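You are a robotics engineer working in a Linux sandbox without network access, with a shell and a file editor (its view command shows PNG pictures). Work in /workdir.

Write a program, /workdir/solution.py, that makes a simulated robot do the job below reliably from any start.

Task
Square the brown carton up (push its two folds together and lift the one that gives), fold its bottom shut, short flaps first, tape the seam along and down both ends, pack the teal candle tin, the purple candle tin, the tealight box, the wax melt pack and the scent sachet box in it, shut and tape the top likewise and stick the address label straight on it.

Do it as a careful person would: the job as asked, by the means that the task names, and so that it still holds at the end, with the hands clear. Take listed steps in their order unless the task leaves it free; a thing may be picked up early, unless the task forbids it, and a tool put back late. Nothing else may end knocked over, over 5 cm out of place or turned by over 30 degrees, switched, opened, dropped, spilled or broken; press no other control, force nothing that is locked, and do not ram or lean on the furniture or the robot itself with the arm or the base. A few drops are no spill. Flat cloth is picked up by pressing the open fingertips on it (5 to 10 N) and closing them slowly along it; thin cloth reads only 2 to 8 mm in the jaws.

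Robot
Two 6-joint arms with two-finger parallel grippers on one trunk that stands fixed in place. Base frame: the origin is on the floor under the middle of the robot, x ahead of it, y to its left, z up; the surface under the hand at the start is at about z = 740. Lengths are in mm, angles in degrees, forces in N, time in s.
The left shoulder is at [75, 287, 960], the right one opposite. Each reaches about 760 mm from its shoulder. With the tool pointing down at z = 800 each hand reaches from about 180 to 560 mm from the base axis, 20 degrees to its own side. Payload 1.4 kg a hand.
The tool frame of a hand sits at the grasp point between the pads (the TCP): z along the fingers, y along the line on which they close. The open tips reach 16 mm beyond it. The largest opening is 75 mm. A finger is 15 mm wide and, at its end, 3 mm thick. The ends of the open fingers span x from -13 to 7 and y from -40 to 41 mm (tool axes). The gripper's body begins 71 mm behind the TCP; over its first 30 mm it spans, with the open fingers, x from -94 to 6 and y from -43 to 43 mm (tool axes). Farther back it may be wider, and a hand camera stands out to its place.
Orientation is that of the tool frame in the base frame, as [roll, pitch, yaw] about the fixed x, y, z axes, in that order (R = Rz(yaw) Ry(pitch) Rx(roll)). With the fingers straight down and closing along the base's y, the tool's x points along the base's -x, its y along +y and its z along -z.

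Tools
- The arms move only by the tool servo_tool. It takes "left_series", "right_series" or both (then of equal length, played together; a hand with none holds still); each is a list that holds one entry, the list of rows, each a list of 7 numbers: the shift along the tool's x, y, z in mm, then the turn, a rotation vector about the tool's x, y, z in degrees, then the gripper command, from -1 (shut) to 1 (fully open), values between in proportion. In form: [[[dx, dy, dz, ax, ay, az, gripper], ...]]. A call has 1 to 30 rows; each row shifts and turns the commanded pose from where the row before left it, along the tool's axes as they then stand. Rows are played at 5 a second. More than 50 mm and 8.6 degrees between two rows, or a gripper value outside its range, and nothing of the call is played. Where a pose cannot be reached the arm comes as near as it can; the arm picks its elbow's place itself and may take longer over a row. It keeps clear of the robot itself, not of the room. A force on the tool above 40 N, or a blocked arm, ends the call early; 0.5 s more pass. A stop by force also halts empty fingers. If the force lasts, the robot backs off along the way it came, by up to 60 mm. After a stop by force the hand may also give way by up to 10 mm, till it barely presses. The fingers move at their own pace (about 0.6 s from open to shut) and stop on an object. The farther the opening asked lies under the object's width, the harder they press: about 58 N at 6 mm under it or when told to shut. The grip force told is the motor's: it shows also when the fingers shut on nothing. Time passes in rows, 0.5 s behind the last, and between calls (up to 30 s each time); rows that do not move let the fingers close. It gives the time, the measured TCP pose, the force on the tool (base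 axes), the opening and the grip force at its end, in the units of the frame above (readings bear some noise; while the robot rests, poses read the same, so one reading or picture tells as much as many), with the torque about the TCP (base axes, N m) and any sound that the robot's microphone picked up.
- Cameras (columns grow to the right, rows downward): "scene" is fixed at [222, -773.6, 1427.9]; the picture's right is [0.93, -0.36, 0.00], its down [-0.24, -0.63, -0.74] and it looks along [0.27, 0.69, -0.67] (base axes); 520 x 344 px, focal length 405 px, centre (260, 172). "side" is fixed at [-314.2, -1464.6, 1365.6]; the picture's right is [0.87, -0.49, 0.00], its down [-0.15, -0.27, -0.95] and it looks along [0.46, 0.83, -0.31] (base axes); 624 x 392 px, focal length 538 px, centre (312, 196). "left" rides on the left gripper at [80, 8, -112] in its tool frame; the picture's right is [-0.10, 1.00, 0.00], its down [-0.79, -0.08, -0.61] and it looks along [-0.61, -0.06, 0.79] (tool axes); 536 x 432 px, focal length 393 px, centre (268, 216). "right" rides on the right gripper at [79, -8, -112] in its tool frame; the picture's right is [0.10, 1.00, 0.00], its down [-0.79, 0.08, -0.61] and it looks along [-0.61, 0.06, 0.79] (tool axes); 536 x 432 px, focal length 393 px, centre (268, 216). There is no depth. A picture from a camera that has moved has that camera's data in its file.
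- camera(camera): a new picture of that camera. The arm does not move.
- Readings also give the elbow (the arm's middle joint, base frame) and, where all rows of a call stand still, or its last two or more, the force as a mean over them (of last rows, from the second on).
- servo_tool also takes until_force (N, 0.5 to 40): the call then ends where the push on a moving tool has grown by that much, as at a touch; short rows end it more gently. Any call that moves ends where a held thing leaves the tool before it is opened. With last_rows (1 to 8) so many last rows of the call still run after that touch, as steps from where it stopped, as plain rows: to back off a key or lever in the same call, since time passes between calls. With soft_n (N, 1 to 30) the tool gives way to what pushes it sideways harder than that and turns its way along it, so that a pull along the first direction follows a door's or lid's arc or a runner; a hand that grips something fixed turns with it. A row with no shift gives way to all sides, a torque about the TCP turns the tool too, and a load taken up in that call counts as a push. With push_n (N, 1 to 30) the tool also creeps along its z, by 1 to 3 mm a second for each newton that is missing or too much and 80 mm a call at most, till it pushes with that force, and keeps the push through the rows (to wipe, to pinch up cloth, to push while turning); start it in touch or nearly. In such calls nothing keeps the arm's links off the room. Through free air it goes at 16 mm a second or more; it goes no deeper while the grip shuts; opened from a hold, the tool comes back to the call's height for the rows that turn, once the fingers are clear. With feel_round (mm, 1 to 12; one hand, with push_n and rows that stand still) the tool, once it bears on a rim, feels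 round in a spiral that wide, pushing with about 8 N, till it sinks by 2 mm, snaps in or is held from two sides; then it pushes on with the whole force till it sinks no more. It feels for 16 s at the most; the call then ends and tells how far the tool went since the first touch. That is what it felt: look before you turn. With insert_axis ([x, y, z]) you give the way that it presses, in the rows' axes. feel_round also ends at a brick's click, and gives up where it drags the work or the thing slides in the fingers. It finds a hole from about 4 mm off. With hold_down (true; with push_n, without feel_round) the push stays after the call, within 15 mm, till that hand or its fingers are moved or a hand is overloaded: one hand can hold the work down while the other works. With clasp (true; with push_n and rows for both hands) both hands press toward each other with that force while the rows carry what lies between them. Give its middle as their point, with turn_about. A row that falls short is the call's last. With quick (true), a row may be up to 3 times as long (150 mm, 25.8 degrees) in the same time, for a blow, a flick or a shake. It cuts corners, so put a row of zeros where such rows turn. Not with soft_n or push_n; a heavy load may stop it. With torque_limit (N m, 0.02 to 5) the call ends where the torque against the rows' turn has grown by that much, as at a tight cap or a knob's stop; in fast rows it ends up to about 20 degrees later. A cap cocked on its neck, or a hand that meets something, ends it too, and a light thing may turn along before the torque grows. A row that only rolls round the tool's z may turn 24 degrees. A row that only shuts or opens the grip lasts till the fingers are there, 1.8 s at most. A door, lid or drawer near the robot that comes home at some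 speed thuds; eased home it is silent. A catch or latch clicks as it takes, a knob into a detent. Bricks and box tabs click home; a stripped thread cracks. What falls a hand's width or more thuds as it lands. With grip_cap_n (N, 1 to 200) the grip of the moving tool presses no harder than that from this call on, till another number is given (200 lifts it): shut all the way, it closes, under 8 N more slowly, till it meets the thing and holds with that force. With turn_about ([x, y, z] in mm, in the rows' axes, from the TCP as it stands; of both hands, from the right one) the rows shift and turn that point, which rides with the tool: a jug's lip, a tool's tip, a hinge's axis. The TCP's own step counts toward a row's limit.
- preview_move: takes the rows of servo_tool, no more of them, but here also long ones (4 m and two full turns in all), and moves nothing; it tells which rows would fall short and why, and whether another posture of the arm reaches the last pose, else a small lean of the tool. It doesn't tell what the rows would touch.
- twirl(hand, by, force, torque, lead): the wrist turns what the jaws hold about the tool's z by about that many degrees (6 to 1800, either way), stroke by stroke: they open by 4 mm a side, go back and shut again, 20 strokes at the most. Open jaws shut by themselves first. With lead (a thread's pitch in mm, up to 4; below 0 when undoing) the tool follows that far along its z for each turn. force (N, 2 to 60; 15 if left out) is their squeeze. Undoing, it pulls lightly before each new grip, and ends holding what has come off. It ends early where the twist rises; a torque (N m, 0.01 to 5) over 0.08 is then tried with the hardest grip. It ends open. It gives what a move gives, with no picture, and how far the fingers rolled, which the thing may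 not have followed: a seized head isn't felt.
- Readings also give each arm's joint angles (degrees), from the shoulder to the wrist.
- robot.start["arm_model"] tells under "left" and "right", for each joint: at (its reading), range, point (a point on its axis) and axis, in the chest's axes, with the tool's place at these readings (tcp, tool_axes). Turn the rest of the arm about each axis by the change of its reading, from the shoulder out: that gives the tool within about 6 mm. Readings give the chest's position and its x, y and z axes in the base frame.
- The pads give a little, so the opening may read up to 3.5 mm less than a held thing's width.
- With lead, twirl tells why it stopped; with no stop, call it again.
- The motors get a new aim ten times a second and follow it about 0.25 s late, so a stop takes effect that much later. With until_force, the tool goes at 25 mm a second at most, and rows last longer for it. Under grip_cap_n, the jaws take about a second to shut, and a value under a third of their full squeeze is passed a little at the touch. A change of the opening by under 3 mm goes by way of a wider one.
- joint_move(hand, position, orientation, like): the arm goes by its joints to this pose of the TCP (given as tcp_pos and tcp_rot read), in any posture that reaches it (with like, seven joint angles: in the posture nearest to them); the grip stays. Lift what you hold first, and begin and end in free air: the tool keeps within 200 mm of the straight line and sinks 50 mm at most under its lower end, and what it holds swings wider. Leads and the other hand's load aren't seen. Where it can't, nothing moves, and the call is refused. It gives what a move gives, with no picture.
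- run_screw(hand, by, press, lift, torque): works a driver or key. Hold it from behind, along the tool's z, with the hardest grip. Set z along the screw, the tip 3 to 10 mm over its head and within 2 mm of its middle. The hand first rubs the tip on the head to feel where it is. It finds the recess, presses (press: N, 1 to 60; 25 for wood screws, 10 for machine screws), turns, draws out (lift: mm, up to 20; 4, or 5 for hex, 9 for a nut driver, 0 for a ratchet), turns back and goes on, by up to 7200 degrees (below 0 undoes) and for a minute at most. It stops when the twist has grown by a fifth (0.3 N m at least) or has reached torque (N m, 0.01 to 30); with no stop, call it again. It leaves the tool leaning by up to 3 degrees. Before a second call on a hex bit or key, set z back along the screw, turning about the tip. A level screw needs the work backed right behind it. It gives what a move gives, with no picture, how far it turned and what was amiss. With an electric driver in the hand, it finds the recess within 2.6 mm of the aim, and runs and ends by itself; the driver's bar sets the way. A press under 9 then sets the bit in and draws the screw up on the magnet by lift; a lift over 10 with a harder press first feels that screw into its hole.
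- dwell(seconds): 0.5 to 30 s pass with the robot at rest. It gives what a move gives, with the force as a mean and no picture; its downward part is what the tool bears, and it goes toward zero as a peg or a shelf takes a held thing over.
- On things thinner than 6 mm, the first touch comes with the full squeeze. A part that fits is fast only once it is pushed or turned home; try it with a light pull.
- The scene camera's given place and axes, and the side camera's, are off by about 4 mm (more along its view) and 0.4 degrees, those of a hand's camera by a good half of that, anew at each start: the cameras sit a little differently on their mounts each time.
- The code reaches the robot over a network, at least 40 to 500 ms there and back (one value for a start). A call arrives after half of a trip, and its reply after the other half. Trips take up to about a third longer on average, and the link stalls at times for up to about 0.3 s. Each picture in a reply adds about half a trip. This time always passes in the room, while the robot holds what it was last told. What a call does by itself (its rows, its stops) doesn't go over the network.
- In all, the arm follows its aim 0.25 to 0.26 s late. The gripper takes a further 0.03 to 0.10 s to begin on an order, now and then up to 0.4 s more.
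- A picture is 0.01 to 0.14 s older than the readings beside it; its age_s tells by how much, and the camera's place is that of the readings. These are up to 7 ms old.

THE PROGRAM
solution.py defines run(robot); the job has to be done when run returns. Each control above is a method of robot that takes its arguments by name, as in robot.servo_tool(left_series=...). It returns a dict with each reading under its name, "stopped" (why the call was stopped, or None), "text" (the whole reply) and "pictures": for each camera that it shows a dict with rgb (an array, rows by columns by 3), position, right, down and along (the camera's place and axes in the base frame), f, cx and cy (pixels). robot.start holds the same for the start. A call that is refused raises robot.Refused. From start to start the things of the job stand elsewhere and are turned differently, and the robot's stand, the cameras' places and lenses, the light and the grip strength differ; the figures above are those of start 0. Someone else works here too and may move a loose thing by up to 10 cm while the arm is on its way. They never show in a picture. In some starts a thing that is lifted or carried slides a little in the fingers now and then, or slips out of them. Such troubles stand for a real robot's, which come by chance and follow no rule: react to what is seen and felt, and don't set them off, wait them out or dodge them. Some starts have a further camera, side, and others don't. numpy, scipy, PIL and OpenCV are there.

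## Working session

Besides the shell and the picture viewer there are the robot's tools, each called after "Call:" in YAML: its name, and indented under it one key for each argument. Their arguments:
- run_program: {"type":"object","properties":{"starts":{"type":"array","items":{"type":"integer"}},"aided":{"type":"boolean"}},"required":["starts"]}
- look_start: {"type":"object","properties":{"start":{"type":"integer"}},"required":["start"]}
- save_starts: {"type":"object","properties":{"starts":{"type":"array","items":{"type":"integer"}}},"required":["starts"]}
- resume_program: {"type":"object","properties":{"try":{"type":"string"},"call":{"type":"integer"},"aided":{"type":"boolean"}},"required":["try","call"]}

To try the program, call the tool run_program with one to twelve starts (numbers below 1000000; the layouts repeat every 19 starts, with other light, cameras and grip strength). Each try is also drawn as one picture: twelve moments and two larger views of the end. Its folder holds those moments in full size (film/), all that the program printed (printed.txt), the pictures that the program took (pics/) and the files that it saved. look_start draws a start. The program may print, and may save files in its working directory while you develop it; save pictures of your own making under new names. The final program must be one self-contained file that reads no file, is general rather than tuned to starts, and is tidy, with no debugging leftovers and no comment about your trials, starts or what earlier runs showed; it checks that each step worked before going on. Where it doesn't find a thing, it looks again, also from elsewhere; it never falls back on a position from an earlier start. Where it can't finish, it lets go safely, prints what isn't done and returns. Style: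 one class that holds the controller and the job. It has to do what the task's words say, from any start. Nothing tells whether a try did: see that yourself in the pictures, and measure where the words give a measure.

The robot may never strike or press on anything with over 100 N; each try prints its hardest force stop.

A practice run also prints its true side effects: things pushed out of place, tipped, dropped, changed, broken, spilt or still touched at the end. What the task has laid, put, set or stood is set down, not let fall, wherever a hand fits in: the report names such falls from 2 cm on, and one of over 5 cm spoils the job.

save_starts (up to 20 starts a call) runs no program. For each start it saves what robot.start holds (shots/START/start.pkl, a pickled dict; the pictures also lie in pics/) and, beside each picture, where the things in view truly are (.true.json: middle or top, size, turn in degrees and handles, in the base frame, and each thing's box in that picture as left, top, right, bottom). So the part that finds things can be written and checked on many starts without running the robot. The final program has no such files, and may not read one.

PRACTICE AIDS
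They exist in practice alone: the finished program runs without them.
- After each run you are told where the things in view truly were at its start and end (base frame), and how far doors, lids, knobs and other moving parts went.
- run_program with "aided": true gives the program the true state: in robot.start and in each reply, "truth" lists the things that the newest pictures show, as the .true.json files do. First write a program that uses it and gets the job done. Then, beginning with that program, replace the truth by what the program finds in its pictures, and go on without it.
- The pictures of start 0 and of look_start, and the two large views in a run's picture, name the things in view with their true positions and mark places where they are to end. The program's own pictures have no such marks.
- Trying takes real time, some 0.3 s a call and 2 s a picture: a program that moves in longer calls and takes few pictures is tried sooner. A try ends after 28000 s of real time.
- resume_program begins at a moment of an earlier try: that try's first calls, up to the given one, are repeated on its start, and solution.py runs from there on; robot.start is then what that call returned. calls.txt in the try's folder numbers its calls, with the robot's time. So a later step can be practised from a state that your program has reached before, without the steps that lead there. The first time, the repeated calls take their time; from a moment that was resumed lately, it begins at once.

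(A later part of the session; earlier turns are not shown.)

```bash
cd /workdir && cat src/b_motion.py
```

```text
def gun_rotation(trail, lean):
    """The gun nose down, its nose leaning by this much toward the heading that it leaves the tape at."""
    return rz(trail) @ rx(90) @ rz(np.asarray(lean, float) - 90)


class Packer:
    """The controller and the job."""

    def __init__(self, robot):
        self.robot = robot
        self.state = robot.start
        self.error = {'left': np.zeros(12), 'right': np.zeros(12), 'scene': np.zeros(6)}
        self.command = {hand: self.reading(hand) for hand in HANDS}
        self.aim = dict(self.command)
        self.sag = {hand: np.zeros(3) for hand in HANDS}
        self.weight = dict.fromkeys(HANDS)
        self.grip = {hand: OPEN if self.width(hand) > OPEN - 5 else 0.0 for hand in HANDS}
        self.held = dict.fromkeys(HANDS)
        self.holding = set()
        self.empty = dict.fromkeys(HANDS, 5.0)
        self.grey = {}
        self.places = {}
        self.shapes = dict(SHAPES)
        self.random = np.random.default_rng(1)
        self.blocks = {'table': [block((500, 0, TABLE - 50), np.eye(3), (700, 1200, 50))],
                       'robot': [block(centre, np.eye(3), half) for centre, half in BODY]}

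    # Readings

    def reading(self, hand):
        rot = Rotation.from_euler('xyz', self.state[hand + '_tcp_rot'], degrees=True).as_matrix()
        return vec(*self.state[hand + '_tcp_pos']), rot

    def pose(self, hand):
        return true_pose(hand, self.reading(hand), self.error[hand])

    def lag(self, hand):
        return tip_of(self.aim[hand]) - self.tip(hand)

    def tip(self, hand):
        return tip_of(self.pose(hand))

    def width(self, hand):
        return self.state[hand + '_grip_width']

    def joints(self, hand):
        return inverse(hand, self.pose(hand))

    def told(self, hand, joints):
        """What an arm's joints read in a posture; the robot keeps to its limits by these."""
        error = self.error[hand]
        return inverse(hand, corrected(forward(hand, joints)[0], -error[6:])) - error[:6]

    def slack(self, hand, joints):
        """How far the nearest joint is from its end, or the hand's camera from its own upper arm."""
        (pos, rot), (shoulder, elbow, *_) = forward(hand, np.nan_to_num(joints))
        gaps = [np.linalg.norm(pos + rot @ CAMERA - shoulder - share * (elbow - shoulder), axis=-1)
                for share in (0, 0.25, 0.5)]
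        return np.minimum(slack(self.told(hand, joints)), (np.min(gaps, 0) - 70) / 3)

    def force(self, hand):
        return vec(*self.state.get(hand + '_mean force', self.state[hand + '_wrist_force']))

    def effort(self, hand):
        """The push of the fingertips, told from how far they stay behind their aim."""
        lever = levers(hand, self.joints(hand), self.tip(hand))
        give = 1000 * lever.T @ (lever / STIFFNESS[:, None])
        return np.linalg.solve(give, self.lag(hand))

    # Motion

    def order(self, hand, aim):
        """What to tell a soft arm so that it comes to rest at its aim."""
        if self.weight[hand] is not None:
            aim = loaded(hand, aim, (aim[0] + aim[1] @ self.weight[hand], GUN_WEIGHT * UP))
        return read_pose(hand, (aim[0] + self.sag[hand], aim[1]), self.error[hand])

    def play(self, paths, step=40.0, rest=0, **options):
        """Moves the hands together through their lists of aims. Returns why they stopped short, or None."""
        dense = {hand: [self.command[hand]] for hand in paths}
        for goals in zip(*paths.values()):
            goals = [self.order(hand, goal) for hand, goal in zip(paths, goals)]
            gaps = np.array([apart(dense[hand][-1], goal) for hand, goal in zip(paths, goals)])
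            count = max(1, int(np.ceil((gaps / (step, min(8.0, step / 3))).max())))
            for hand, goal in zip(paths, goals):
                start = dense[hand][-1]
                dense[hand] += [blend(start, goal, (k + 1) / count) for k in range(count)]
        self.aim.update({hand: path[-1] for hand, path in paths.items()})
        rows = {}
        for hand, poses in dense.items():
            poses += poses[-1:] * rest
            rows[hand] = [[*(a[1].T @ (b[0] - a[0])).tolist(),
                           *Rotation.from_matrix(a[1].T @ b[1]).as_rotvec(degrees=True).tolist(),
                           float(2 * self.grip[hand] / OPEN - 1)] for a, b in zip(poses, poses[1:])]
        count = len(next(iter(rows.values())))
        for first in range(0, count, 30):
            self.state = self.robot.servo_tool(
                **{hand + '_series': [rows[hand][first:first + 30]] for hand in rows}, **options)
            self.command.update({hand: dense[hand][min(first + 30, count)] for hand in paths})
            short = [hand for hand in paths if any(key.startswith(hand + ' hand out') for key in self.state)]
            for hand in HANDS if self.state['stopped'] else short:
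                self.command[hand] = self.reading(hand)
            if self.state['stopped'] or short:
                self.aim.update({hand: self.pose(hand) for hand in (HANDS if self.state['stopped'] else paths)})
            if any(self.held[hand] is not None and self.width(hand) < self.empty[hand] for hand in HANDS):
                raise Slipped
            if self.state['stopped'] or short:
                return self.state['stopped'] or 'out of reach'
        return None

    def move(self, hand, *poses, **options):
        return self.play({hand: poses}, **options)

    def shift(self, hand, offset, **options):
        return self.move(hand, shifted(self.aim[hand], offset), **options)

    def follow(self, paths, limit, tries=3):
        """Leads fingertips along poses against what resists them, with up to this force. Returns their lag."""
        for goals in zip(*paths.values()):
            for _ in range(tries):
                self.play({hand: [pushing(hand, goal, capped(self.effort(hand), limit))]
                           for hand, goal in zip(paths, goals)}, step=10)
                lag = max(np.linalg.norm(tip_of(goal) - self.tip(hand)) for hand, goal in zip(paths, goals))
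                if lag < 5:
                    break
        return lag

    def feel(self, steps, count, give):
        """Moves hands by their steps until their fingertips stay behind by give. Returns where they met something."""
        lags = {hand: [] for hand in steps}
        met = {}
        for _ in range(count):
            moving = [hand for hand in steps if hand not in met]
            stopped = self.play({hand: [shifted(self.aim[hand], steps[hand])] for hand in moving})
            for hand in moving:
                way = steps[hand] / np.linalg.norm(steps[hand])
                lags[hand].append(self.lag(hand) @ way)
                behind = lags[hand][-1] - min(lags[hand])
                if stopped or behind > give:
                    met[hand] = self.tip(hand) - 0.45 * behind * way
                    self.sag[hand] += np.clip(min(lags[hand]), -3, 3) * way
                elif behind < 1.5:
                    self.sag[hand] += 0.7 * (self.lag(hand) - lags[hand][-1] * way)
            if len(met) == len(steps):
                return met
        return None

    def wait(self, seconds):
        self.state = self.robot.dwell(seconds=seconds)

    def set_grip(self, hand, width, **options):
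        self.grip[hand] = width
        self.move(hand, self.aim[hand], **options)

    def obstacles(self, *ignored):
        return [item for name, items in self.blocks.items() if name not in ignored for item in items]

    def hull(self, hand, joints, width=None):
        return hull(hand, joints, self.grip[hand] if width is None else width, self.held[hand])

    def gap(self, postures, width=None):
        """How much nearer the arms may come from these postures; an arm that has none stays as it is."""
        hulls = [self.hull(hand, self.told(hand, postures[hand]), width) if hand in postures
                 else self.hull(hand, self.told(hand, self.joints(hand))) for hand in HANDS]
        return np.nan_to_num(spacing(*hulls)) - ARM_GAP

    def room(self, hand, joints):
        """For each posture, how far the arm stays from things, from the other arm and from its joints' ends."""
        return np.fmin.reduce([clearance(*self.hull(hand, joints), self.obstacles()), 4 * self.slack(hand, joints),
                               self.gap({hand: joints})])

    def route(self, hand, start, goal):
        """Joint postures that lead from start to goal clear of everything."""
        def line(first, second):
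            count = int(np.abs((second - first) * LEVER).sum() / 15) + 2
            return first + (second - first) * np.linspace(0, 1, count)[:, None]

        def free(first, second):
            path = line(first, second)
            needed = np.minimum.reduce([np.full(len(path), wanted)] + [
                have - 2 + 0.15 * np.abs((path - end) * LEVER).sum(-1) for end, have in ends])
            return (self.room(hand, path) >= needed).all()

        ends = [(end, self.room(hand, end)) for end in (start, goal)]
        for wanted in (30.0, 15.0, 6.0):
            if free(start, goal):
                return line(start, goal)
            trees = [[[start]], [[goal]]]
            for attempt in range(250):
                grown, other = trees[attempt % 2], trees[1 - attempt % 2]
                branch = grown[self.random.integers(len(grown))]
                pos, rot = forward(hand, branch[-1])[0]
                node = inverse(hand, (pos + self.random.normal((0, 0, 50), 50), rot))
                if slack(node) < 3 or attempt % 3 == 2:
                    node = branch[-1] + self.random.normal(0, (15, 12, 12, 25, 25, 30))
                if not free(branch[-1], node):
                    continue
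                grown.append(branch + [node])
                for twig in sorted(other, key=lambda twig: np.abs((twig[-1] - node) * LEVER).sum())[:2]:
                    if free(node, twig[-1]):
                        nodes = (branch + [node] + twig[::-1])[::1 if attempt % 2 == 0 else -1]
                        path = []
                        while len(nodes) > 1:
                            far = next(k for k in range(len(nodes) - 1, 0, -1)
                                       if k == 1 or free(nodes[0], nodes[k]))
                            path.append(line(nodes[0], nodes[far]))
                            nodes = nodes[far:]
                        return np.vstack(path)
        raise Failed(f'the {hand} hand finds no free way')

    def travel(self, hand, goal, step=40.0):
        """Takes a hand through free air to a pose."""
        target = inverse(hand, goal)
        if self.slack(hand, target) < 0:
            raise Failed(f'the {hand} hand cannot reach where it has to go')
        for _ in range(3):
            start = inverse(hand, self.aim[hand])
            path = self.route(hand, start if slack(start) > 0 else self.joints(hand), target)
            poses = [self.aim[hand]]
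            dense = list(zip(*forward(hand, path)[0]))
            for pose, following in zip(dense, dense[1:]):
                distance, angle = apart(poses[-1], following)
                if distance > step or angle > min(8.0, step / 3):
                    poses.append(pose)
            if not self.move(hand, *poses[1:], goal, step=step):
                self.sag[hand] = capped(self.sag[hand] + self.lag(hand), 10)
                return
        raise Failed(f'the {hand} hand was stopped on its way')

    def rate(self, paths, solid, touched, width):
        """Marks for alternative paths, given for each hand as poses [alternative, moment].

        A mark of 1 means room enough; below 0 something is in the way. There are marks for the joints' ends,
        for the blocks and for the other arm. The fingers' ends may meet the touched blocks.
        """
        joints = {hand: inverse(hand, path) for hand, path in paths.items()}
        marks = [np.fmax(self.slack(hand, joints[hand]) / 12, -2 - stretch(hand, paths[hand]) / 200).min(-1)
                 for hand in paths]
        reach = np.min(marks, 0)
        able = reach > -1.5
        joints = {hand: angles[able] for hand, angles in joints.items()}
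        rooms = [np.minimum(clearance(centres, radii, solid) / 15,
                            clearance(centres[..., -BEHIND:, :], radii[-BEHIND:], touched) / 10)
                 for centres, radii in (self.hull(hand, angles, width) for hand, angles in joints.items())]
        if len(self.holding | set(paths)) == 2:
            rooms.append(self.gap(joints, width) / 15)
        for room in rooms:
            marks.append(reach.copy())
            marks[-1][able] = room.min(-1)
        return np.minimum(marks, 1)

    def plan(self, make, ranges, solid, touched=(), width=None):
        """Searches for the numbers with which make gives the paths that have the most room.

        Each range is (lowest, liked, highest). Returns the numbers and their lowest mark.
        """
        low, liked, high = np.array(ranges, float).T
        numbers = np.vstack([liked, self.random.triangular(low, liked, high, (400, len(low)))])
        elite, scores = np.zeros((0, len(low))), np.zeros((0, 2))
        for attempt in range(14):
            marks = self.rate(make(*numbers.T[..., None]), solid, touched, width)
            cost = (((numbers - liked) / (high - low)) ** 2).sum(-1)
            scores = np.vstack([scores, np.stack([marks.min(0) + 0.3 * marks.sum(0) - cost, marks.min(0)], -1)])
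            order = np.argsort(-scores[:, 0])[:24]
            elite, scores = np.vstack([elite, numbers])[order], scores[order]
            if attempt >= 3 and scores[0, 1] > 0.9:
                break
            first, second, third = elite[self.random.integers(len(elite), size=(3, 90))]
            numbers = first + 0.5 * (second - third) + self.random.normal(0, 0.02, first.shape) * (high - low)
            numbers = np.clip(numbers, low, high)
        return elite[0], scores[0, 1]

    def gather(self, poses, width=0.0):
        """Takes one hand or both through free air to their poses."""
        for hand in poses:
            self.grip[hand] = width
        for hand in set(HANDS) - set(poses) - self.holding:
            self.park(hand)
        for hand in sorted(poses, key=lambda hand: -self.room(hand, inverse(hand, poses[hand]))):
            self.travel(hand, poses[hand])

    def settle(self, hand, goal, **options):
        """Moves a hand to a pose in free air and makes up for what it stays short of it."""
        self.move(hand, goal, **options)
        for _ in range(2):
            if np.linalg.norm(self.lag(hand)) > 1.5:
                self.sag[hand] = capped(self.sag[hand] + self.lag(hand), 12)
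                self.move(hand, goal)
```

```bash
cd /workdir && cat src/c_survey.py src/d_goods.py
```

```text
    # Sight

    def look(self, camera):
        """A new view of a camera: its picture in hue, saturation and brightness, and what the robot hides in it."""
        picture = self.robot.camera(camera=camera)['pictures'][camera]
        view = SimpleNamespace(
            name=camera, focus=picture['f'], centre=vec(picture['cx'], picture['cy']) - 0.5, patches={},
            stated=(vec(*picture['position']), np.array([picture[key] for key in ('right', 'down', 'along')]).T),
            tool=self.reading(camera) if camera in HANDS else None)
        view.camera = true_camera(view, self.error[camera])
        rgb = cv2.GaussianBlur(np.float32(picture['rgb']), (0, 0), 0.7)
        height, width = rgb.shape[:2]
        spots = cast(view, np.stack(np.meshgrid(np.arange(0, width, 4), np.arange(0, height, 4)), -1), TABLE)
        coarse = rgb[::4, ::4]
        table = ((np.abs(spots - (480, -130, TABLE)) < (220, 520, 1)).all(-1) & (np.abs(coarse.max(-1) - 160) < 75)
                 & (coarse.min(-1) > 0.75 * coarse.max(-1)))
        greys = self.grey.setdefault(camera, [])
        if table.mean() > 0.1 or not greys:
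            greys.append(np.median(coarse[table], 0) if table.any() else vec(150, 150, 150))
        view.hsv = cv2.cvtColor(np.float32(rgb / np.median(greys, 0)), cv2.COLOR_RGB2HSV)
        hidden, near = np.zeros((2, height, width), np.uint8)
        for hand in HANDS:
            centres, radii = hull(hand, self.joints(hand), self.width(hand))
            depths = ((centres - view.camera[0]) @ view.camera[1])[:, 2]
            for pixel, depth, radius in zip(np.round(project(view, centres)).astype(int), depths, radii):
                if depth > radius + 15:
                    cv2.circle(near, pixel.tolist(), int(view.focus * (radius + 18) / depth), 1, -1)
                    if radius > 25 and hand != camera:
                        cv2.circle(hidden, pixel.tolist(), int(view.focus * (radius + 8) / depth), 1, -1)
        hidden |= cv2.morphologyEx(near & coloured(view, 'black'), cv2.MORPH_OPEN, np.ones((5, 5)))
        view.clear = ndimage.distance_transform_cdt(np.pad(hidden == 0, 1))[1:-1, 1:-1]
        return view

    def calibrate(self, views):
        """Finds the things, and the errors of arms and cameras that make all views agree on their places."""
        sights = []
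        for name, (colour, parts) in self.shapes.items():
            found = consensus(views, colour, parts, self.behind)
            if found:
                self.places[name] = found[0][1]
                sights += [(view, name, rim(view, colour, placed(parts, place), 5)) for view, place in found]
        self.adjust(views, sights)
        sights = []
        for name, place in self.places.items():
            colour, parts = self.shapes[name]
            for view in views:
                agreed, share = match([view], colour, placed(parts, place))
                if agreed > 0.5 and share > 0.2:
                    sights.append((view, name, rim(view, colour, placed(parts, place), 3)))
        self.adjust(views, sights)

    def adjust(self, views, sights):
        """Refines errors and places so that each (view, thing, rim) fits."""
        values = {**self.error, **self.places}
        ends = np.cumsum([len(value) for value in values.values()])
        spans = {name: slice(end - len(values[name]), end) for name, end in zip(values, ends)}
        known = {}

        def residuals(numbers):
            keys = [(k, *numbers[spans[view.name]], *numbers[spans[name]]) for k, (view, name, _) in enumerate(sights)]
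            for key, (view, name, pixels) in zip(keys, sights):
                if key not in known:
                    view.camera = true_camera(view, numbers[spans[view.name]])
                    known[key] = misfit(view, pixels[::len(pixels) // 40 + 1],
                                        placed(self.shapes[name][1], numbers[spans[name]]))
            return np.concatenate([known[key] for key in keys])

        places = np.concatenate(list(self.places.values()))
        spread = np.concatenate([ARM_SPREAD, ARM_SPREAD, SCENE_SPREAD]) / 10
        numbers = refine(residuals, np.concatenate(list(values.values())), np.concatenate([0 * spread, places]),
                         np.concatenate([spread, np.full(len(places), 20)]), 7)
        for name, span in spans.items():
            (self.error if name in self.error else self.places)[name] = numbers[span]
        for view in views:
            view.camera = true_camera(view, self.error[view.name])

    def peek(self, hand, target, distance=380, stance=(0, 15, 0)):
        """Takes a hand to where its camera sees a point, and looks. The stance's yaw counts from the arm's heading."""
        toward = heading(target - vec(60, 300 * SIDE[hand], 0))

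        def make(yaw, pitch, roll, away):
            rot = tool(toward + yaw, pitch, roll)
            return {hand: (target - rot @ CAMERA - away[..., None] * (rot @ SIGHT), rot)}

        ranges = [(value - span, value, value + span) for value, span in zip((*stance, distance), (50, 35, 35, 130))]
        numbers, mark = self.plan(make, ranges, self.obstacles())
        if mark > 0.4:
            self.gather({hand: spelled(make, numbers)[hand][0]}, self.grip[hand])
        return self.look(hand)

    def park(self, hand):
        home = vec(90, 570 * SIDE[hand], 980), tool(80 * SIDE[hand])
        if apart(self.aim[hand], home)[0] > 5:
            self.travel(hand, home)

    def note(self, name, place):
        """Takes note of where a thing lies."""
        self.places[name] = place = np.array(place, float)
        rot = rz(place[2])
        self.blocks[name] = [block(rot @ (part.min(0) + part.max(0)) / 2 + vec(*place[:2], TABLE), rot,
                                   np.ptp(part, axis=0) / 2) for part in BULK.get(name, self.shapes[name][1])]

    def find_poster(self, views):
        """Finds the poster by the bright edge of its foot."""
        x, y, yaw = np.meshgrid(np.arange(540, 880, 7), np.arange(-450, -60, 20), np.arange(-15, 16, 3))
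        rots = rz(yaw.reshape(-1, 1))
        feet = np.stack([x.ravel(), y.ravel(), np.full(x.size, TABLE)], -1)
        lines = feet[:, None] + np.linspace(-210, 210, 22)[:, None] * rots[..., 1]
        best = brightening(views, lines, 9 * rots[..., 0]).argmax()
        foot, board = feet[best], rots[best, 0] @ ry(18)
        self.behind = foot[0] + 50
        self.blocks['poster'] = [block(foot + board @ vec(75, 0, 130), board, (80, 230, 190))]
        self.blocks['decor'] = [block(foot + vec(200, 0, 0), np.eye(3), (80, 1200, 130)),
                                block(foot + vec(260, 0, 0), np.eye(3), (50, 1200, 600))]

    def find_edges(self, views):
        """Finds the table's front and left edges."""
        spots = np.array([self.places[name][:2] for name in GOODS])
        xs, ys = np.arange(120, spots[:, 0].min() - 20, 4), np.arange(spots[:, 1].max() + 25, 700, 4)
        lines = np.stack(np.meshgrid(xs, np.linspace(-650, 300, 60), TABLE, indexing='ij'), -1)[:, :, 0]
        steps = brightening(views, lines, vec(5, 0, 0))
        self.front = xs[steps > 0.6 * steps.max()].max() if steps.max() > 0 else xs[-1]
        lines = np.stack(np.meshgrid(self.front + np.linspace(20, 500, 40), ys, TABLE), -1)[:, :, 0]
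        steps = np.abs(brightening(views, lines, vec(0, -5, 0)))
        self.left_edge = ys[steps >= 0.6 * steps.max()].min()

    def survey(self):
        """Finds all things and calibrates arms and cameras on them."""
        self.blocks['unknown'] = [block((500, 0, TABLE), np.eye(3), (400, 900, 85)),
                                  block((800, -200, TABLE), np.eye(3), (220, 600, 340))]
        for hand in HANDS:
            self.park(hand)
        views = [self.look('scene')]
        self.find_poster(views)
        seen = {name: consensus(views, *shape, self.behind) for name, shape in self.shapes.items()}
        seen = {name: vec(*found[0][1][:2], TABLE) for name, found in seen.items() if found}
        goods = np.median([seen[name] for name in GOODS if name in seen] + [vec(self.behind - 300, 120, TABLE)], 0)
        middle = seen.get(CARTON, vec(self.behind - 320, -260, TABLE))
        right = seen.get(GUN, vec(self.behind - 250, -570, TABLE))
        between = (goods + middle) / 2
        for hand, looks in (('left', ((goods, (0, 10, 0)), (goods, (75, 0, 0)), (goods, (-70, 5, 0)),
                                      (goods, (20, 20, 35)), (between, (-10, 15, -30)), (between, (30, 30, 0)))),
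                            ('right', ((right, (0, 15, 0)), (middle, (-70, 0, 0)), (middle, (10, 10, 30)),
                                       (between, (70, 5, 0)), (goods, (0, 35, 0)), (between, (-20, 15, -30))))):
            views += [self.peek(hand, target, stance=stance) for target, stance in looks]
            self.park(hand)
        self.calibrate(views)
        self.find_poster(views)
        for name in self.shapes:
            if name not in self.places:
                self.seek(name)
        self.find_edges(views)
        del self.blocks['unknown']
        self.places[CARTON][2] = wrap(self.places[CARTON][2] + 90, 180) - 90
        self.places[LABEL][2] = wrap(self.places[LABEL][2], 180)
        for name, place in self.places.items():
            self.note(name, place)

    def spot(self, name, views):
        """Takes note of a thing if the views show it, be it near its last place or elsewhere."""
        colour, parts = self.shapes[name]
        last = self.places.get(name)
        for guess in ([] if last is None else [last]) + [None]:
            if guess is None:
                found = consensus(views, colour, parts, self.behind)
                if not found:
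                    return False
                guess = found[0][1]
            place = fit(views, colour, lambda place: placed(parts, place), guess, (18, 8, 4))
            agreed, share = match(views, colour, placed(parts, place))
            if agreed > 0.62 and share > 0.25:
                if name != GUN and last is not None:
                    place[2] = last[2] + wrap(place[2] - last[2], 180)
                self.note(name, place)
                return True
        return False

    def approach(self, name, make, ranges, solid, touched, width, cameras=('scene',)):
        """Plans paths at a thing, takes the hands to their beginnings and looks whether it is still there.

        solid and touched are functions that give the blocks. Returns the numbers for make.
        """
        sure = name == CARTON and self.holding
        for _ in range(5):
            before = self.places[name]
            numbers, mark = self.plan(make, ranges, solid(), touched(), width)
            if mark < -0.6:
                raise Failed(f'there is no room for the hands at the {name}')
            self.gather({hand: path[0] for hand, path in spelled(make, numbers).items()}, width)
            if sure:
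                return numbers
            if not self.spot(name, [self.look(camera) for camera in cameras]):
                self.seek(name)
                sure = np.abs(self.places[name] - before).max() < 15
            elif np.abs(self.places[name] - before).max() < 15:
                return numbers
        raise Failed(f'the {name} does not stay in its place')

    def seek(self, name):
        """Looks for a thing from one lookout after the other, the nearest to its last place first."""
        last = self.places.get(name, vec(450, -570 if name == GUN else 100))[:2]
        for hand, target in sorted(LOOKOUTS, key=lambda lookout: np.linalg.norm(lookout[1] - last)):
            if self.held[hand] is None:
                view = self.peek(hand, vec(*target, TABLE), 450)
                for free in HANDS:
                    if self.held[free] is None:
                        self.park(free)
                if self.spot(name, [view, self.look('scene')]):
                    return
        raise Failed(f'the {name} is not to be found')

    # The goods

    def free_spot(self, hand, name, near):
        """The point nearest to another at which a hand can put a thing down outside the carton's zone, or None."""
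        radius = np.linalg.norm(self.shapes[name][1][0][:, :2], axis=1).max()
        spots = points(*np.meshgrid(np.arange(self.front + radius + 15, self.behind, 15),
                                    np.arange(-600, self.left_edge - radius - 15, 15)), TABLE + 15).reshape(-1, 3)
        reach = np.linalg.norm(spots[:, :2] - (60, 300 * SIDE[hand]), axis=1)
        spots = spots[(reach > 230) & (reach < 500)]
        room = np.minimum(clearance(spots[:, None], radius, self.obstacles(name, 'table')),
                          np.linalg.norm(spots[:, None, :2] - self.zone, axis=-1).min(1) - radius + 15)
        cost = np.linalg.norm(spots[:, :2] - near, axis=1) + 12 * np.maximum(40 - room, 0)
        return spots[cost.argmin()] - 15 * UP if room[cost.argmin()] > 22 else None

    def carrying(self, hand, name, goal, yaw=None):
        """The maker of the paths, and its ranges, for taking a thing to a point and, if given, a yaw."""
        length, width, height = np.ptp(self.shapes[name][1][0], axis=0)
        lifts = vec(70, 0, 90 if yaw is not None else 0, 0)

        def make(first, second, pitch, offset):
            place = self.places[name]
            if length > width + 1:
                first = place[2] + 180 * np.round((first - place[2]) / 180)
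            if yaw is not None:
                second = yaw + 180 * np.round((second - yaw) / 180)
            at_goal = np.arange(4) > 1
            headings = np.where(at_goal, second, first)
            middles = np.where(at_goal[:, None], goal, vec(*place[:2], TABLE))
            tips = middles + np.outer(max(height - 26, 7) + lifts, UP) + offset[..., None] * rz(headings)[..., 0]
            return {hand: at_tip(tips, tool(headings, pitch))}

        towards = [heading(spot[:2] - (60, 300 * SIDE[hand])) for spot in (self.places[name], goal)]
        play = max((length - width) / 2, 0.1)
        return make, [(toward - 150, toward, toward + 150) for toward in towards] + [(-45, 5, 60), (-play, 0, play)]

    def carry(self, hand, name, goal, yaw=None):
        """Takes one of the goods to a point. Returns whether it got there."""
        size = np.ptp(self.shapes[name][1][0], axis=0)
        make, ranges = self.carrying(hand, name, goal, yaw)
        numbers = self.approach(name, make, ranges, lambda: self.obstacles('table', name),
                                lambda: self.blocks['table'], min(size[1] + 24, OPEN), [hand])
        above, grasp, _, put = spelled(make, numbers)[hand]
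        self.settle(hand, above)
        if self.shift(hand, grasp[0] - above[0], step=20, until_force=15):
            self.shift(hand, 60 * UP)
            return False
        self.set_grip(hand, 0, rest=4, grip_cap_n=30)
        taken = self.pose(hand)
        corners = placed(self.shapes[name][1], self.places[name])[0]
        corners = (corners[::1 if len(corners) == 8 else 3] - taken[0]) @ taken[1]
        self.held[hand] = np.column_stack([corners, np.full(len(corners), 3)])
        del self.blocks[name]
        try:
            if abs(self.width(hand) - size[1]) > 7:
                raise Slipped
            self.shift(hand, 70 * UP, step=25)
            self.settle_over(hand, put, 60)
            self.shift(hand, (taken[0][2] - grasp[0][2] + put[0][2] - self.pose(hand)[0][2] - 2) * UP,
                       step=20, until_force=10)
            turned = heading(self.pose(hand)[1][:, 1]) - heading(taken[1][:, 1])
            self.places[name] = vec(*goal[:2], self.places[name][2] + turned)
            arrived = True
        except Slipped:
            self.places[name] = vec(*self.tip(hand)[:2], self.places[name][2])
            arrived = False
        self.held[hand] = None
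        self.set_grip(hand, min(size[1] + 12, OPEN))
        self.shift(hand, 70 * UP, step=25)
        self.note(name, self.places[name])
        if not self.spot(name, [self.look(hand)]):
            self.seek(name)
        return arrived

    def settle_over(self, hand, pose, height):
        """Takes a hand through free air to exactly this high over a pose."""
        self.travel(hand, (pose[0] + height * UP, pose[1]), step=30)
        self.settle(hand, (pose[0] + height * UP, pose[1]))

    def set_aside(self, name, near):
        """Takes one of the goods to a free spot near a point, with the hand that has more room for it."""
        choices = []
        for hand in HANDS:
            goal = self.free_spot(hand, name, near)
            if goal is not None:
                mark = self.plan(*self.carrying(hand, name, goal), self.obstacles('table', name),
                                 self.blocks['table'], OPEN)[1]
                choices.append((min(mark, 0.5) - np.linalg.norm(goal[:2] - near) / 1000, hand, goal))
        if not choices:
            raise Failed(f'there is no free spot for the {name}')
        _, hand, goal = max(choices, key=lambda choice: choice[0])
        self.carry(hand, name, goal)
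        self.park(hand)

    def clear_zone(self):
        """Takes the goods out of the zone in which the carton is made up."""
        for _ in range(10):
            gaps = {name: np.linalg.norm(self.zone - self.places[name][:2], axis=1).min()
                    - np.linalg.norm(self.shapes[name][1][0][:, :2], axis=1).max() for name in GOODS}
            name = min(gaps, key=gaps.get)
            if gaps[name] > 5:
                return
            self.set_aside(name, self.places[name][:2])
        raise Failed('the table could not be cleared for the carton')
```

```bash
cd /workdir && cat src/e_square.py
```

```text
    # Making the carton up

    def free_place(self, name, needs, places):
        """The place nearest to the first one at which these points stay on the table and clear of what has to stay."""
        spots = within(places.T[..., None], *needs)
        room = clearance(spots, 0, self.obstacles('table', name, *GOODS))
        overhang = self.front - np.where(needs[2] < 20, spots[..., 0], 999).min(1)
        cost = np.linalg.norm((places - places[0]) * (1, 1, 3), axis=1)
        return places[(cost + 12 * np.maximum(25 - room, 0) + 4 * np.maximum(overhang, 0)).argmin()]

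    def lay_out(self):
        """Chooses the places for squaring the carton and for all that follows, and the zone that they take up."""
        turning = np.hstack([area((-100, 100), (-75, 140), 10), area((-150, 150), (-100, 60), 40)])
        taping = np.hstack([area((-220, -110), (-32, 32), 50), area((110, 200), (-32, 32), 40)])
        places = grid((max(410, self.front + 110), -125, 0), [(395, 460), (-230, -110), (-1, 1)])
        places[:, 2] += -56 + 0.11 * (places[:, 1] + 110)
        self.work = self.free_place(CARTON, np.hstack([turning, taping]), places)
        squaring = np.hstack([area((-181, 181), (-60, 125), 10), area((-310, 280), (-15, 95), 22)])
        wrist = area((-400, -310), (0, 85), 55)
        flat = self.places[CARTON]
        self.flat = self.free_place(CARTON, np.hstack([squaring, wrist]),
                                    grid((self.front + 100, -215, -85), [(335, 425), (-260, -180), (-92, -66)]))
        swept = [within(self.work, *turning), within(self.flat, *squaring),
                 within(self.places[GUN], *area((-170, 130), (-70, 60), 0))]
        swept += [within(flat + share * (self.flat - flat), *area((-181, 181), (-125, 125), 0)) for share in (0, 0.5, 1)]
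        self.zone = np.vstack(swept)[:, :2]

    def reshape(self, form, skew=0):
        """Takes note of the carton's form."""
        self.top = form[1]
        self.shapes[CARTON] = 'brown', [carton(*form, skew)]
        self.note(CARTON, self.places[CARTON])

    def on_carton(self, along, across, height):
        """A point given along the seam, across it and above the carton's upper creases."""
        return within(self.places[CARTON], along, across, self.top + height)

    def inspect(self, *forms):
        """Finds the squared carton. Tells which of these forms it has, and by how much its ends are off square."""
        last = self.places[CARTON]
        self.blocks[CARTON] = [block(within(last, 0, 0, 0), rz(last[2]), (130, 130, 255))]
        for hand in HANDS:
            self.park(hand)
        scene = self.look('scene')
        for hand, stance in (('left', (-20, 35, 0)), ('right', (0, 30, 0)), ('left', (20, 20, 0))):
            views = [scene, self.peek(hand, within(last, 0, 0, 110), 500, stance)]
            self.park(hand)
            finds = []
            for form in forms:
                def shape(numbers):
                    return placed([carton(*form, numbers[3])], numbers)

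                found = consensus([scene], 'brown', [carton(*form, 0)], self.behind)
                for guess in [last] + [place for _, place in found]:
                    numbers = fit(views, 'brown', shape, vec(*guess, 0), (50, 30, 10, 4))
                    finds.append((match(views, 'brown', shape(numbers))[0], form, numbers))
            agreed, form, (x, y, yaw, skew) = max(finds, key=lambda find: find[0])
            self.log('inspect', form, vec(x, y, yaw, skew).round(1), np.round([find[0] for find in finds], 2))
            for view in views: cv2.imwrite(f's{view.call:03d}_{view.name}.jpg', __import__('aid').draw(view, [shape((x, y, yaw, skew))]))
            if agreed > 0.55:
                self.places[CARTON] = vec(x, y, last[2] + wrap(yaw - last[2], 180))
                self.reshape(form, skew)
                return form, skew
        raise Failed('the carton does not have the form that it should have')

    def stand_up(self, before, after):
        """Takes the lying carton by its upper near flap and stands it at the place of work, that end up."""
        tilts = vec(0, 0, 10, 20, 32, 44, 56, 68, 80, 90, 90, 90)
        turns = tilts + vec(18, 18, 8, 0, 0, 1, 2, 3, 3, 3, 3, 3)
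        lifts = vec(0, 0, 0, 6, *[14] * 6, 3, 3)
        backs = vec(65, *[0] * 10, 75)
        shares = np.clip((tilts - 20) / 60, 0, 1)

        def frames():
            first, last = (vec(*within(place, 0, across, 0)[:2], place[2])
                           for place, across in ((self.places[CARTON], before[0] / 2), (self.work, -HALF_WIDE)))
            edges = first[:, None] + np.outer(last - first, shares)
            return within(edges, 0, 0, lifts), rz(edges[2]), rz(edges[2]) @ rx(-tilts)

        def make(along, pitch):
            edge, level, tilted = frames()
            flap = level @ rx(90 - turns)
            rot = flap @ tool(0, pitch)
            pinch = edge + tilted @ vec(0, -after[1], 151) + along[..., None] * level[..., 0] + 52 * flap[..., 2]
            return {'left': (pinch - backs[:, None] * rot[..., 2], rot)}

        def touched():
            edge, _, tilted = frames()
            return [block(edge + tilted @ vec(0, 15 - before[0] / 2, 76), tilted, (107, before[0] / 2 - 15, 76))]

        path = spelled(make, self.approach(CARTON, make, [(-55, -10, 30), (10, 35, 55)],
                                           lambda: self.obstacles(CARTON), touched, OPEN))['left']
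        self.move('left', path[1], step=15)
        self.set_grip('left', 0, rest=2, grip_cap_n=200)
        self.log('pinched', self.width('left'))
        if self.width('left') > 1:
            self.move('left', *path[2:10], step=20)
            self.settle('left', path[9])
            self.log('up')
            self.move('left', path[10], step=5)
            self.log('down')
            self.note(CARTON, self.work)
        self.set_grip('left', 50)
        self.shift('left', -75 * self.aim['left'][1][:, 2], step=20)

    def turn_over(self, before, after):
        """Tips the carton a quarter turn away from the robot. Tells by how much its ends are off square then."""
        for _ in range(4):
            if after == LYING:
                self.shove(self.work, (-55, 90), (before[0], after[0]))
            else:
                self.stand_up(before, after)
            form, skew = self.inspect(after, before)
            if form == after:
                return skew
        raise Failed('the carton could not be turned over')

    def true_up(self, skew):
        """Turns the standing carton's right end by its flap till the walls stay square. The left hand backs it."""
        farthest = -64 if skew > 0 else 2
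        skews = np.concatenate([[skew], np.linspace(skew, farthest, 7), [farthest / 2, 0, 0]])
        heights, gaps = vec(102, 42, *[44] * 7, 42, 102), vec(35, 10, 6, 4, 2, 0, -2, -2, 2, 6, 35)
        front = -HALF_WIDE * cos(skews)

        def places():
            yaws = self.places[CARTON][2] + 0.5 * np.minimum(skews, 0) * (skew > 0)
            return *within((*self.on_carton(-30, front[0], 0)[:2], yaws), 30, -front, 0).T[:2], yaws

        def make(aside, pitch, *stance):
            ends = places()[2] + 90 - skews
            pinch = within(places(), HALF_LONG, 0, self.top + heights) + aside[..., None] * rz(ends)[..., 0]
            return {'left': at_tip(within(places(), -30, front - gaps, self.top - 10), tool(*stance)),
                    'right': (pinch, tool(ends, pitch))}

        def touched():
            return [block(within(places(), 0, front, 126), rz(places()[2]), (170, 2, 126))]

        ranges = [(-30, 0, 10), (-10, 35, 50), (-100, -45, 40), (5, 30, 65), (-10, 35, 70)]
        paths = spelled(make, self.approach(CARTON, make, ranges, lambda: self.obstacles(CARTON), touched, 0))
        self.set_grip('right', 56)
        self.play({hand: path[1:2] for hand, path in paths.items()}, step=15)
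        self.set_grip('right', 0, rest=2, grip_cap_n=200)
        self.log('pinched', self.width('right'))
        self.play({hand: path[2:8] for hand, path in paths.items()}, step=15)
        self.log('bent')
        self.wait(2)
        self.play({hand: path[8:10] for hand, path in paths.items()}, step=15)
        self.log('back')
        self.set_grip('right', 56)
        self.play({hand: path[10:] for hand, path in paths.items()}, step=20)

    def feel_table(self, poses):
        """Lowers both hands to these poses and on to the table. Returns how much higher they meet it."""
        self.play({hand: [shifted(pose, 9 * UP)] for hand, pose in poses.items()}, step=15)
        met = self.feel(dict.fromkeys(HANDS, -3 * UP), 8, 2)
        return {hand: (met[hand] - tip_of(pose))[2] if met else 0.0 for hand, pose in poses.items()}

    def shove(self, goal, clasp, spans=(0, 0)):
        """Clasps the carton at its ends and takes it to a place. Returns whether it was between the hands.

        clasp is a point on the ends: across the carton and over the table. With spans, which tell how far it
        spans across before and after, it is tipped over its far edge on the way.
        """
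        flat = clasp[1] < 10
        half = FLAT_LONG / 2 if flat else HALF_LONG
        angles = vec(0, 0, 0, 15, 30, 45, 57, 68, 79, 90, 90, 90)
        shares = np.minimum(angles / (0.7 * heading(vec(clasp[1], spans[0] / 2 - clasp[0])) if spans[0] else 79), 1)
        out = half + (vec(22, 22, *[3] * 8, 12, 20) if flat else vec(40, 20, *[3] * 8, 30, 45))
        rise = vec(70, 0, 0, 0, 0, 0, -1, -2, -3, -3, 0, 60) if spans[0] else vec(70, 0, 0, *[4] * 6, 1, 1, 60)
        angles *= spans[0] > 0

        def places():
            return self.places[CARTON][:, None] + np.outer(goal - self.places[CARTON], shares)

        def make(aside, *stances):
            near = clasp[0] + aside - spans[0] / 2
            across = near * cos(angles) + clasp[1] * sin(angles) + spans[0] / 2 - shares * sum(spans) / 2
            across += 5 * (angles == 90)
            height = clasp[1] * cos(angles) - near * sin(angles) + rise
            return {hand: at_tip(within(places(), -SIDE[hand] * out, across, height),
                                 rz(places()[2] + 90) @ rx(-SIDE[hand] * stances[3 * k])
                                 @ tool(*stances[3 * k + 1:3 * k + 3])) for k, hand in enumerate(HANDS)}

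        def touched():
            return [block(within(places(), 0, 0, 0), rz(places()[2]), (half, 150, 0 if flat else 300)),
                    *self.blocks['table']]

        ranges = ([(-110, 0, 60)] + [(0, 10, 25), (-20, 0, 20), (-5, 0, 45)] * 2 if flat else
                  [(-1, 0, 1)] + [(30, 38, 65), (-30, 0, 30), (-20, 0, 35)] * 2)
        numbers = self.approach(CARTON, make, ranges, lambda: self.obstacles('table', CARTON), touched, 0)
        paths = spelled(make, numbers)
        along = rz(places()[2])[..., 0]
        levels = self.feel_table({hand: paths[hand][1] for hand in HANDS}) if flat else dict.fromkeys(HANDS, 0.0)
        self.log('levels', __import__('dev').f1(levels.values()))
        paths = {hand: [shifted(pose, (levels[hand] + 1.5) * UP) for pose in paths[hand]] for hand in HANDS}
        self.play({hand: [shifted(paths[hand][1], 7 * UP), paths[hand][1]] for hand in HANDS}, step=15)
        met = self.feel({hand: 5 * SIDE[hand] * along[0] for hand in HANDS}, 8, 3.5)
        if not met:
            self.play({hand: paths[hand][1::-1] for hand in HANDS}, step=15)
            return False
        offsets = {hand: (met[hand] - tip_of(paths[hand][2])) @ along[0] for hand in HANDS}
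        self.log('met', __import__('dev').f1(offsets.values()))
        spare = (offsets['right'] - offsets['left']) / 2
        aims = {}
        for hand in HANDS:
            shifts = offsets[hand] * (1 - shares) - SIDE[hand] * spare * shares
            paths[hand] = [shifted(pose, shift * way) for pose, shift, way in zip(paths[hand], shifts, along)]
            aims[hand] = [pushing(hand, pose, SIDE[hand] * 5.0 * way + 0.4 * UP)
                          for pose, way in zip(paths[hand], along)]
        self.play({hand: aims[hand][2:3] for hand in HANDS}, step=15)
        span = self.span()
        self.log('clasped', round(self.span() - 2 * half, 1))
        self.play({hand: aims[hand][3:10] for hand in HANDS}, step=12)
        self.log('shoved', round(self.span() - 2 * half, 1))
        clasped = self.span() > span - 8
        self.play({hand: paths[hand][9:] for hand in HANDS}, step=15)
        self.log('released')
        self.note(CARTON, goal)
        return clasped

    def span(self):
        return np.linalg.norm(self.tip('left') - self.tip('right'))

    def squeeze(self, left, right, force, down=2.0):
        """Pushes the fingertips toward each other from these poses, the left ones also down on the table."""
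        line = tip_of(right) - tip_of(left)
        line *= force / np.linalg.norm(line)
        return self.play({'left': [pushing('left', left, line - down * UP)],
                          'right': [pushing('right', right, -line)]}, step=12)

    def square(self, hardest):
        """Pushes the flat carton's folds together, lifts the right one and leads it over till the walls stay square.

        The fingertips meet the folds with their edges, which lets the folds turn. Returns whether the carton opened.
        """
        walls = vec(0, 0, 20, 30, 45, 60, 70, 80, 90, 100, 105, 112, 115, 125, 135, 145, 120, 100, 80)
        rolls = {'left': np.interp(walls, (45, 100, 112), (-28, -45, -58)),
                 'right': np.interp(walls, (15, 50, 80, 100, 112), (33, 5, 0, -15, -35))}
        rolls['left'][12:] = -30
        rolls['right'][12:] = -35
        beyond = np.interp(walls, (15, 50, 80, 100, 105), (0, 7, 7, 14, 20))
        beyond[12:] = 15
        left = np.array([[-196, 70], [-196, 2]] + [[-186, 3]] * 10 + [[-300, 90]] * 7)
        right = np.stack([29 + 150 * cos(walls), 7 + 150 * sin(walls)], -1)
        right[:2] = (198, 70), (198, 2)
        ends = np.zeros(2)

        def make(*stances):
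            place = self.places[CARTON]
            paths = {}
            for k, (hand, tips) in enumerate((('left', left), ('right', right))):
                rot = rz(place[2] + 90) @ rx(rolls[hand]) @ tool(*stances[2 * k:2 * k + 2])
                tips = within(place, tips[:, 0] + ends[k], 0, tips[:, 1])
                paths[hand] = at_tip(tips + (hand == 'right') * beyond[:, None] * rot[..., 2], rot)
            return paths

        numbers = self.approach(CARTON, make, [(-12, 0, 12), (-5, 0, 30)] * 2, lambda: self.obstacles('table', CARTON),
                                lambda: self.blocks['table'], 0)
        paths = spelled(make, numbers)
        place = self.places[CARTON]
        along = rz(place[2])[:, 0]
        levels = self.feel_table({hand: paths[hand][1] for hand in HANDS})
        self.log('levels', __import__('dev').f1(levels.values()))
        stop = shifted(paths['left'][1], levels['left'] * UP)
        fold = shifted(paths['right'][1], (levels['right'] + 4) * UP)
        self.move('left', pushing('left', stop, -3 * UP))
        self.move('right', shifted(fold, 6 * UP), fold)
        met = self.feel({'right': -5 * along}, 12, 5)
        if not met:
            self.play({hand: paths[hand][1::-1] for hand in HANDS}, step=15)
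            return False
        met = met['right']
        self.log('met', met)
        ends[:] = (self.tip('left') - within(place, -184, 0, 0)) @ along, (met - within(place, 184, 0, 0)) @ along
        fold = shifted(fold, (met - tip_of(fold)) @ along * along)
        self.settle('right', shifted(fold, 7 * along))
        self.move('right', shifted(fold, -2 * along))
        lifted = shifted(fold, 25 * UP)
        for pose, force in ((fold, 4), (fold, 7), (lifted, 7), *((lifted, f) for f in range(10, hardest, 3)), (lifted, 12)):
            self.squeeze(stop, pose, force)
        shut = self.span()
        paths = spelled(make, numbers)
        for k in range(2, 10):
            self.squeeze(paths['left'][k], paths['right'][k], np.interp(walls[k], (20, 45, 70), (13, 9, 5)), 3)
            if walls[k] == 45 and self.span() > shut - 12:
                self.squeeze(stop, fold, 4)
                self.play({hand: paths[hand][1::-1] for hand in HANDS}, step=15)
                return False
        for k in (10, 11):
            self.play({'left': [paths['left'][k]], 'right': [pushing('right', paths['right'][k], -2 * along - 2.5 * UP)]},
                      step=12)
        pos, rot = paths['left'][11]
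        self.play({'left': [(pos - 52 * along + 15 * UP, rot), paths['left'][12]],
                   'right': [pushing('right', paths['right'][k], -along - 4 * UP) for k in (11, 12)]}, step=20)
        self.move('right', *[pushing('right', pose, -3 * UP) for pose in paths['right'][13:16]], step=10)
        self.log('over')
        self.wait(2)
        self.move('right', *paths['right'][16:], step=12)
        self.shift('right', 40 * UP + 30 * along)
        self.log('squared')
        self.places[CARTON] = vec(*within(place, ends[0] - 76, 0, 0)[:2], place[2])
        self.reshape(TUBE)
        return True
```

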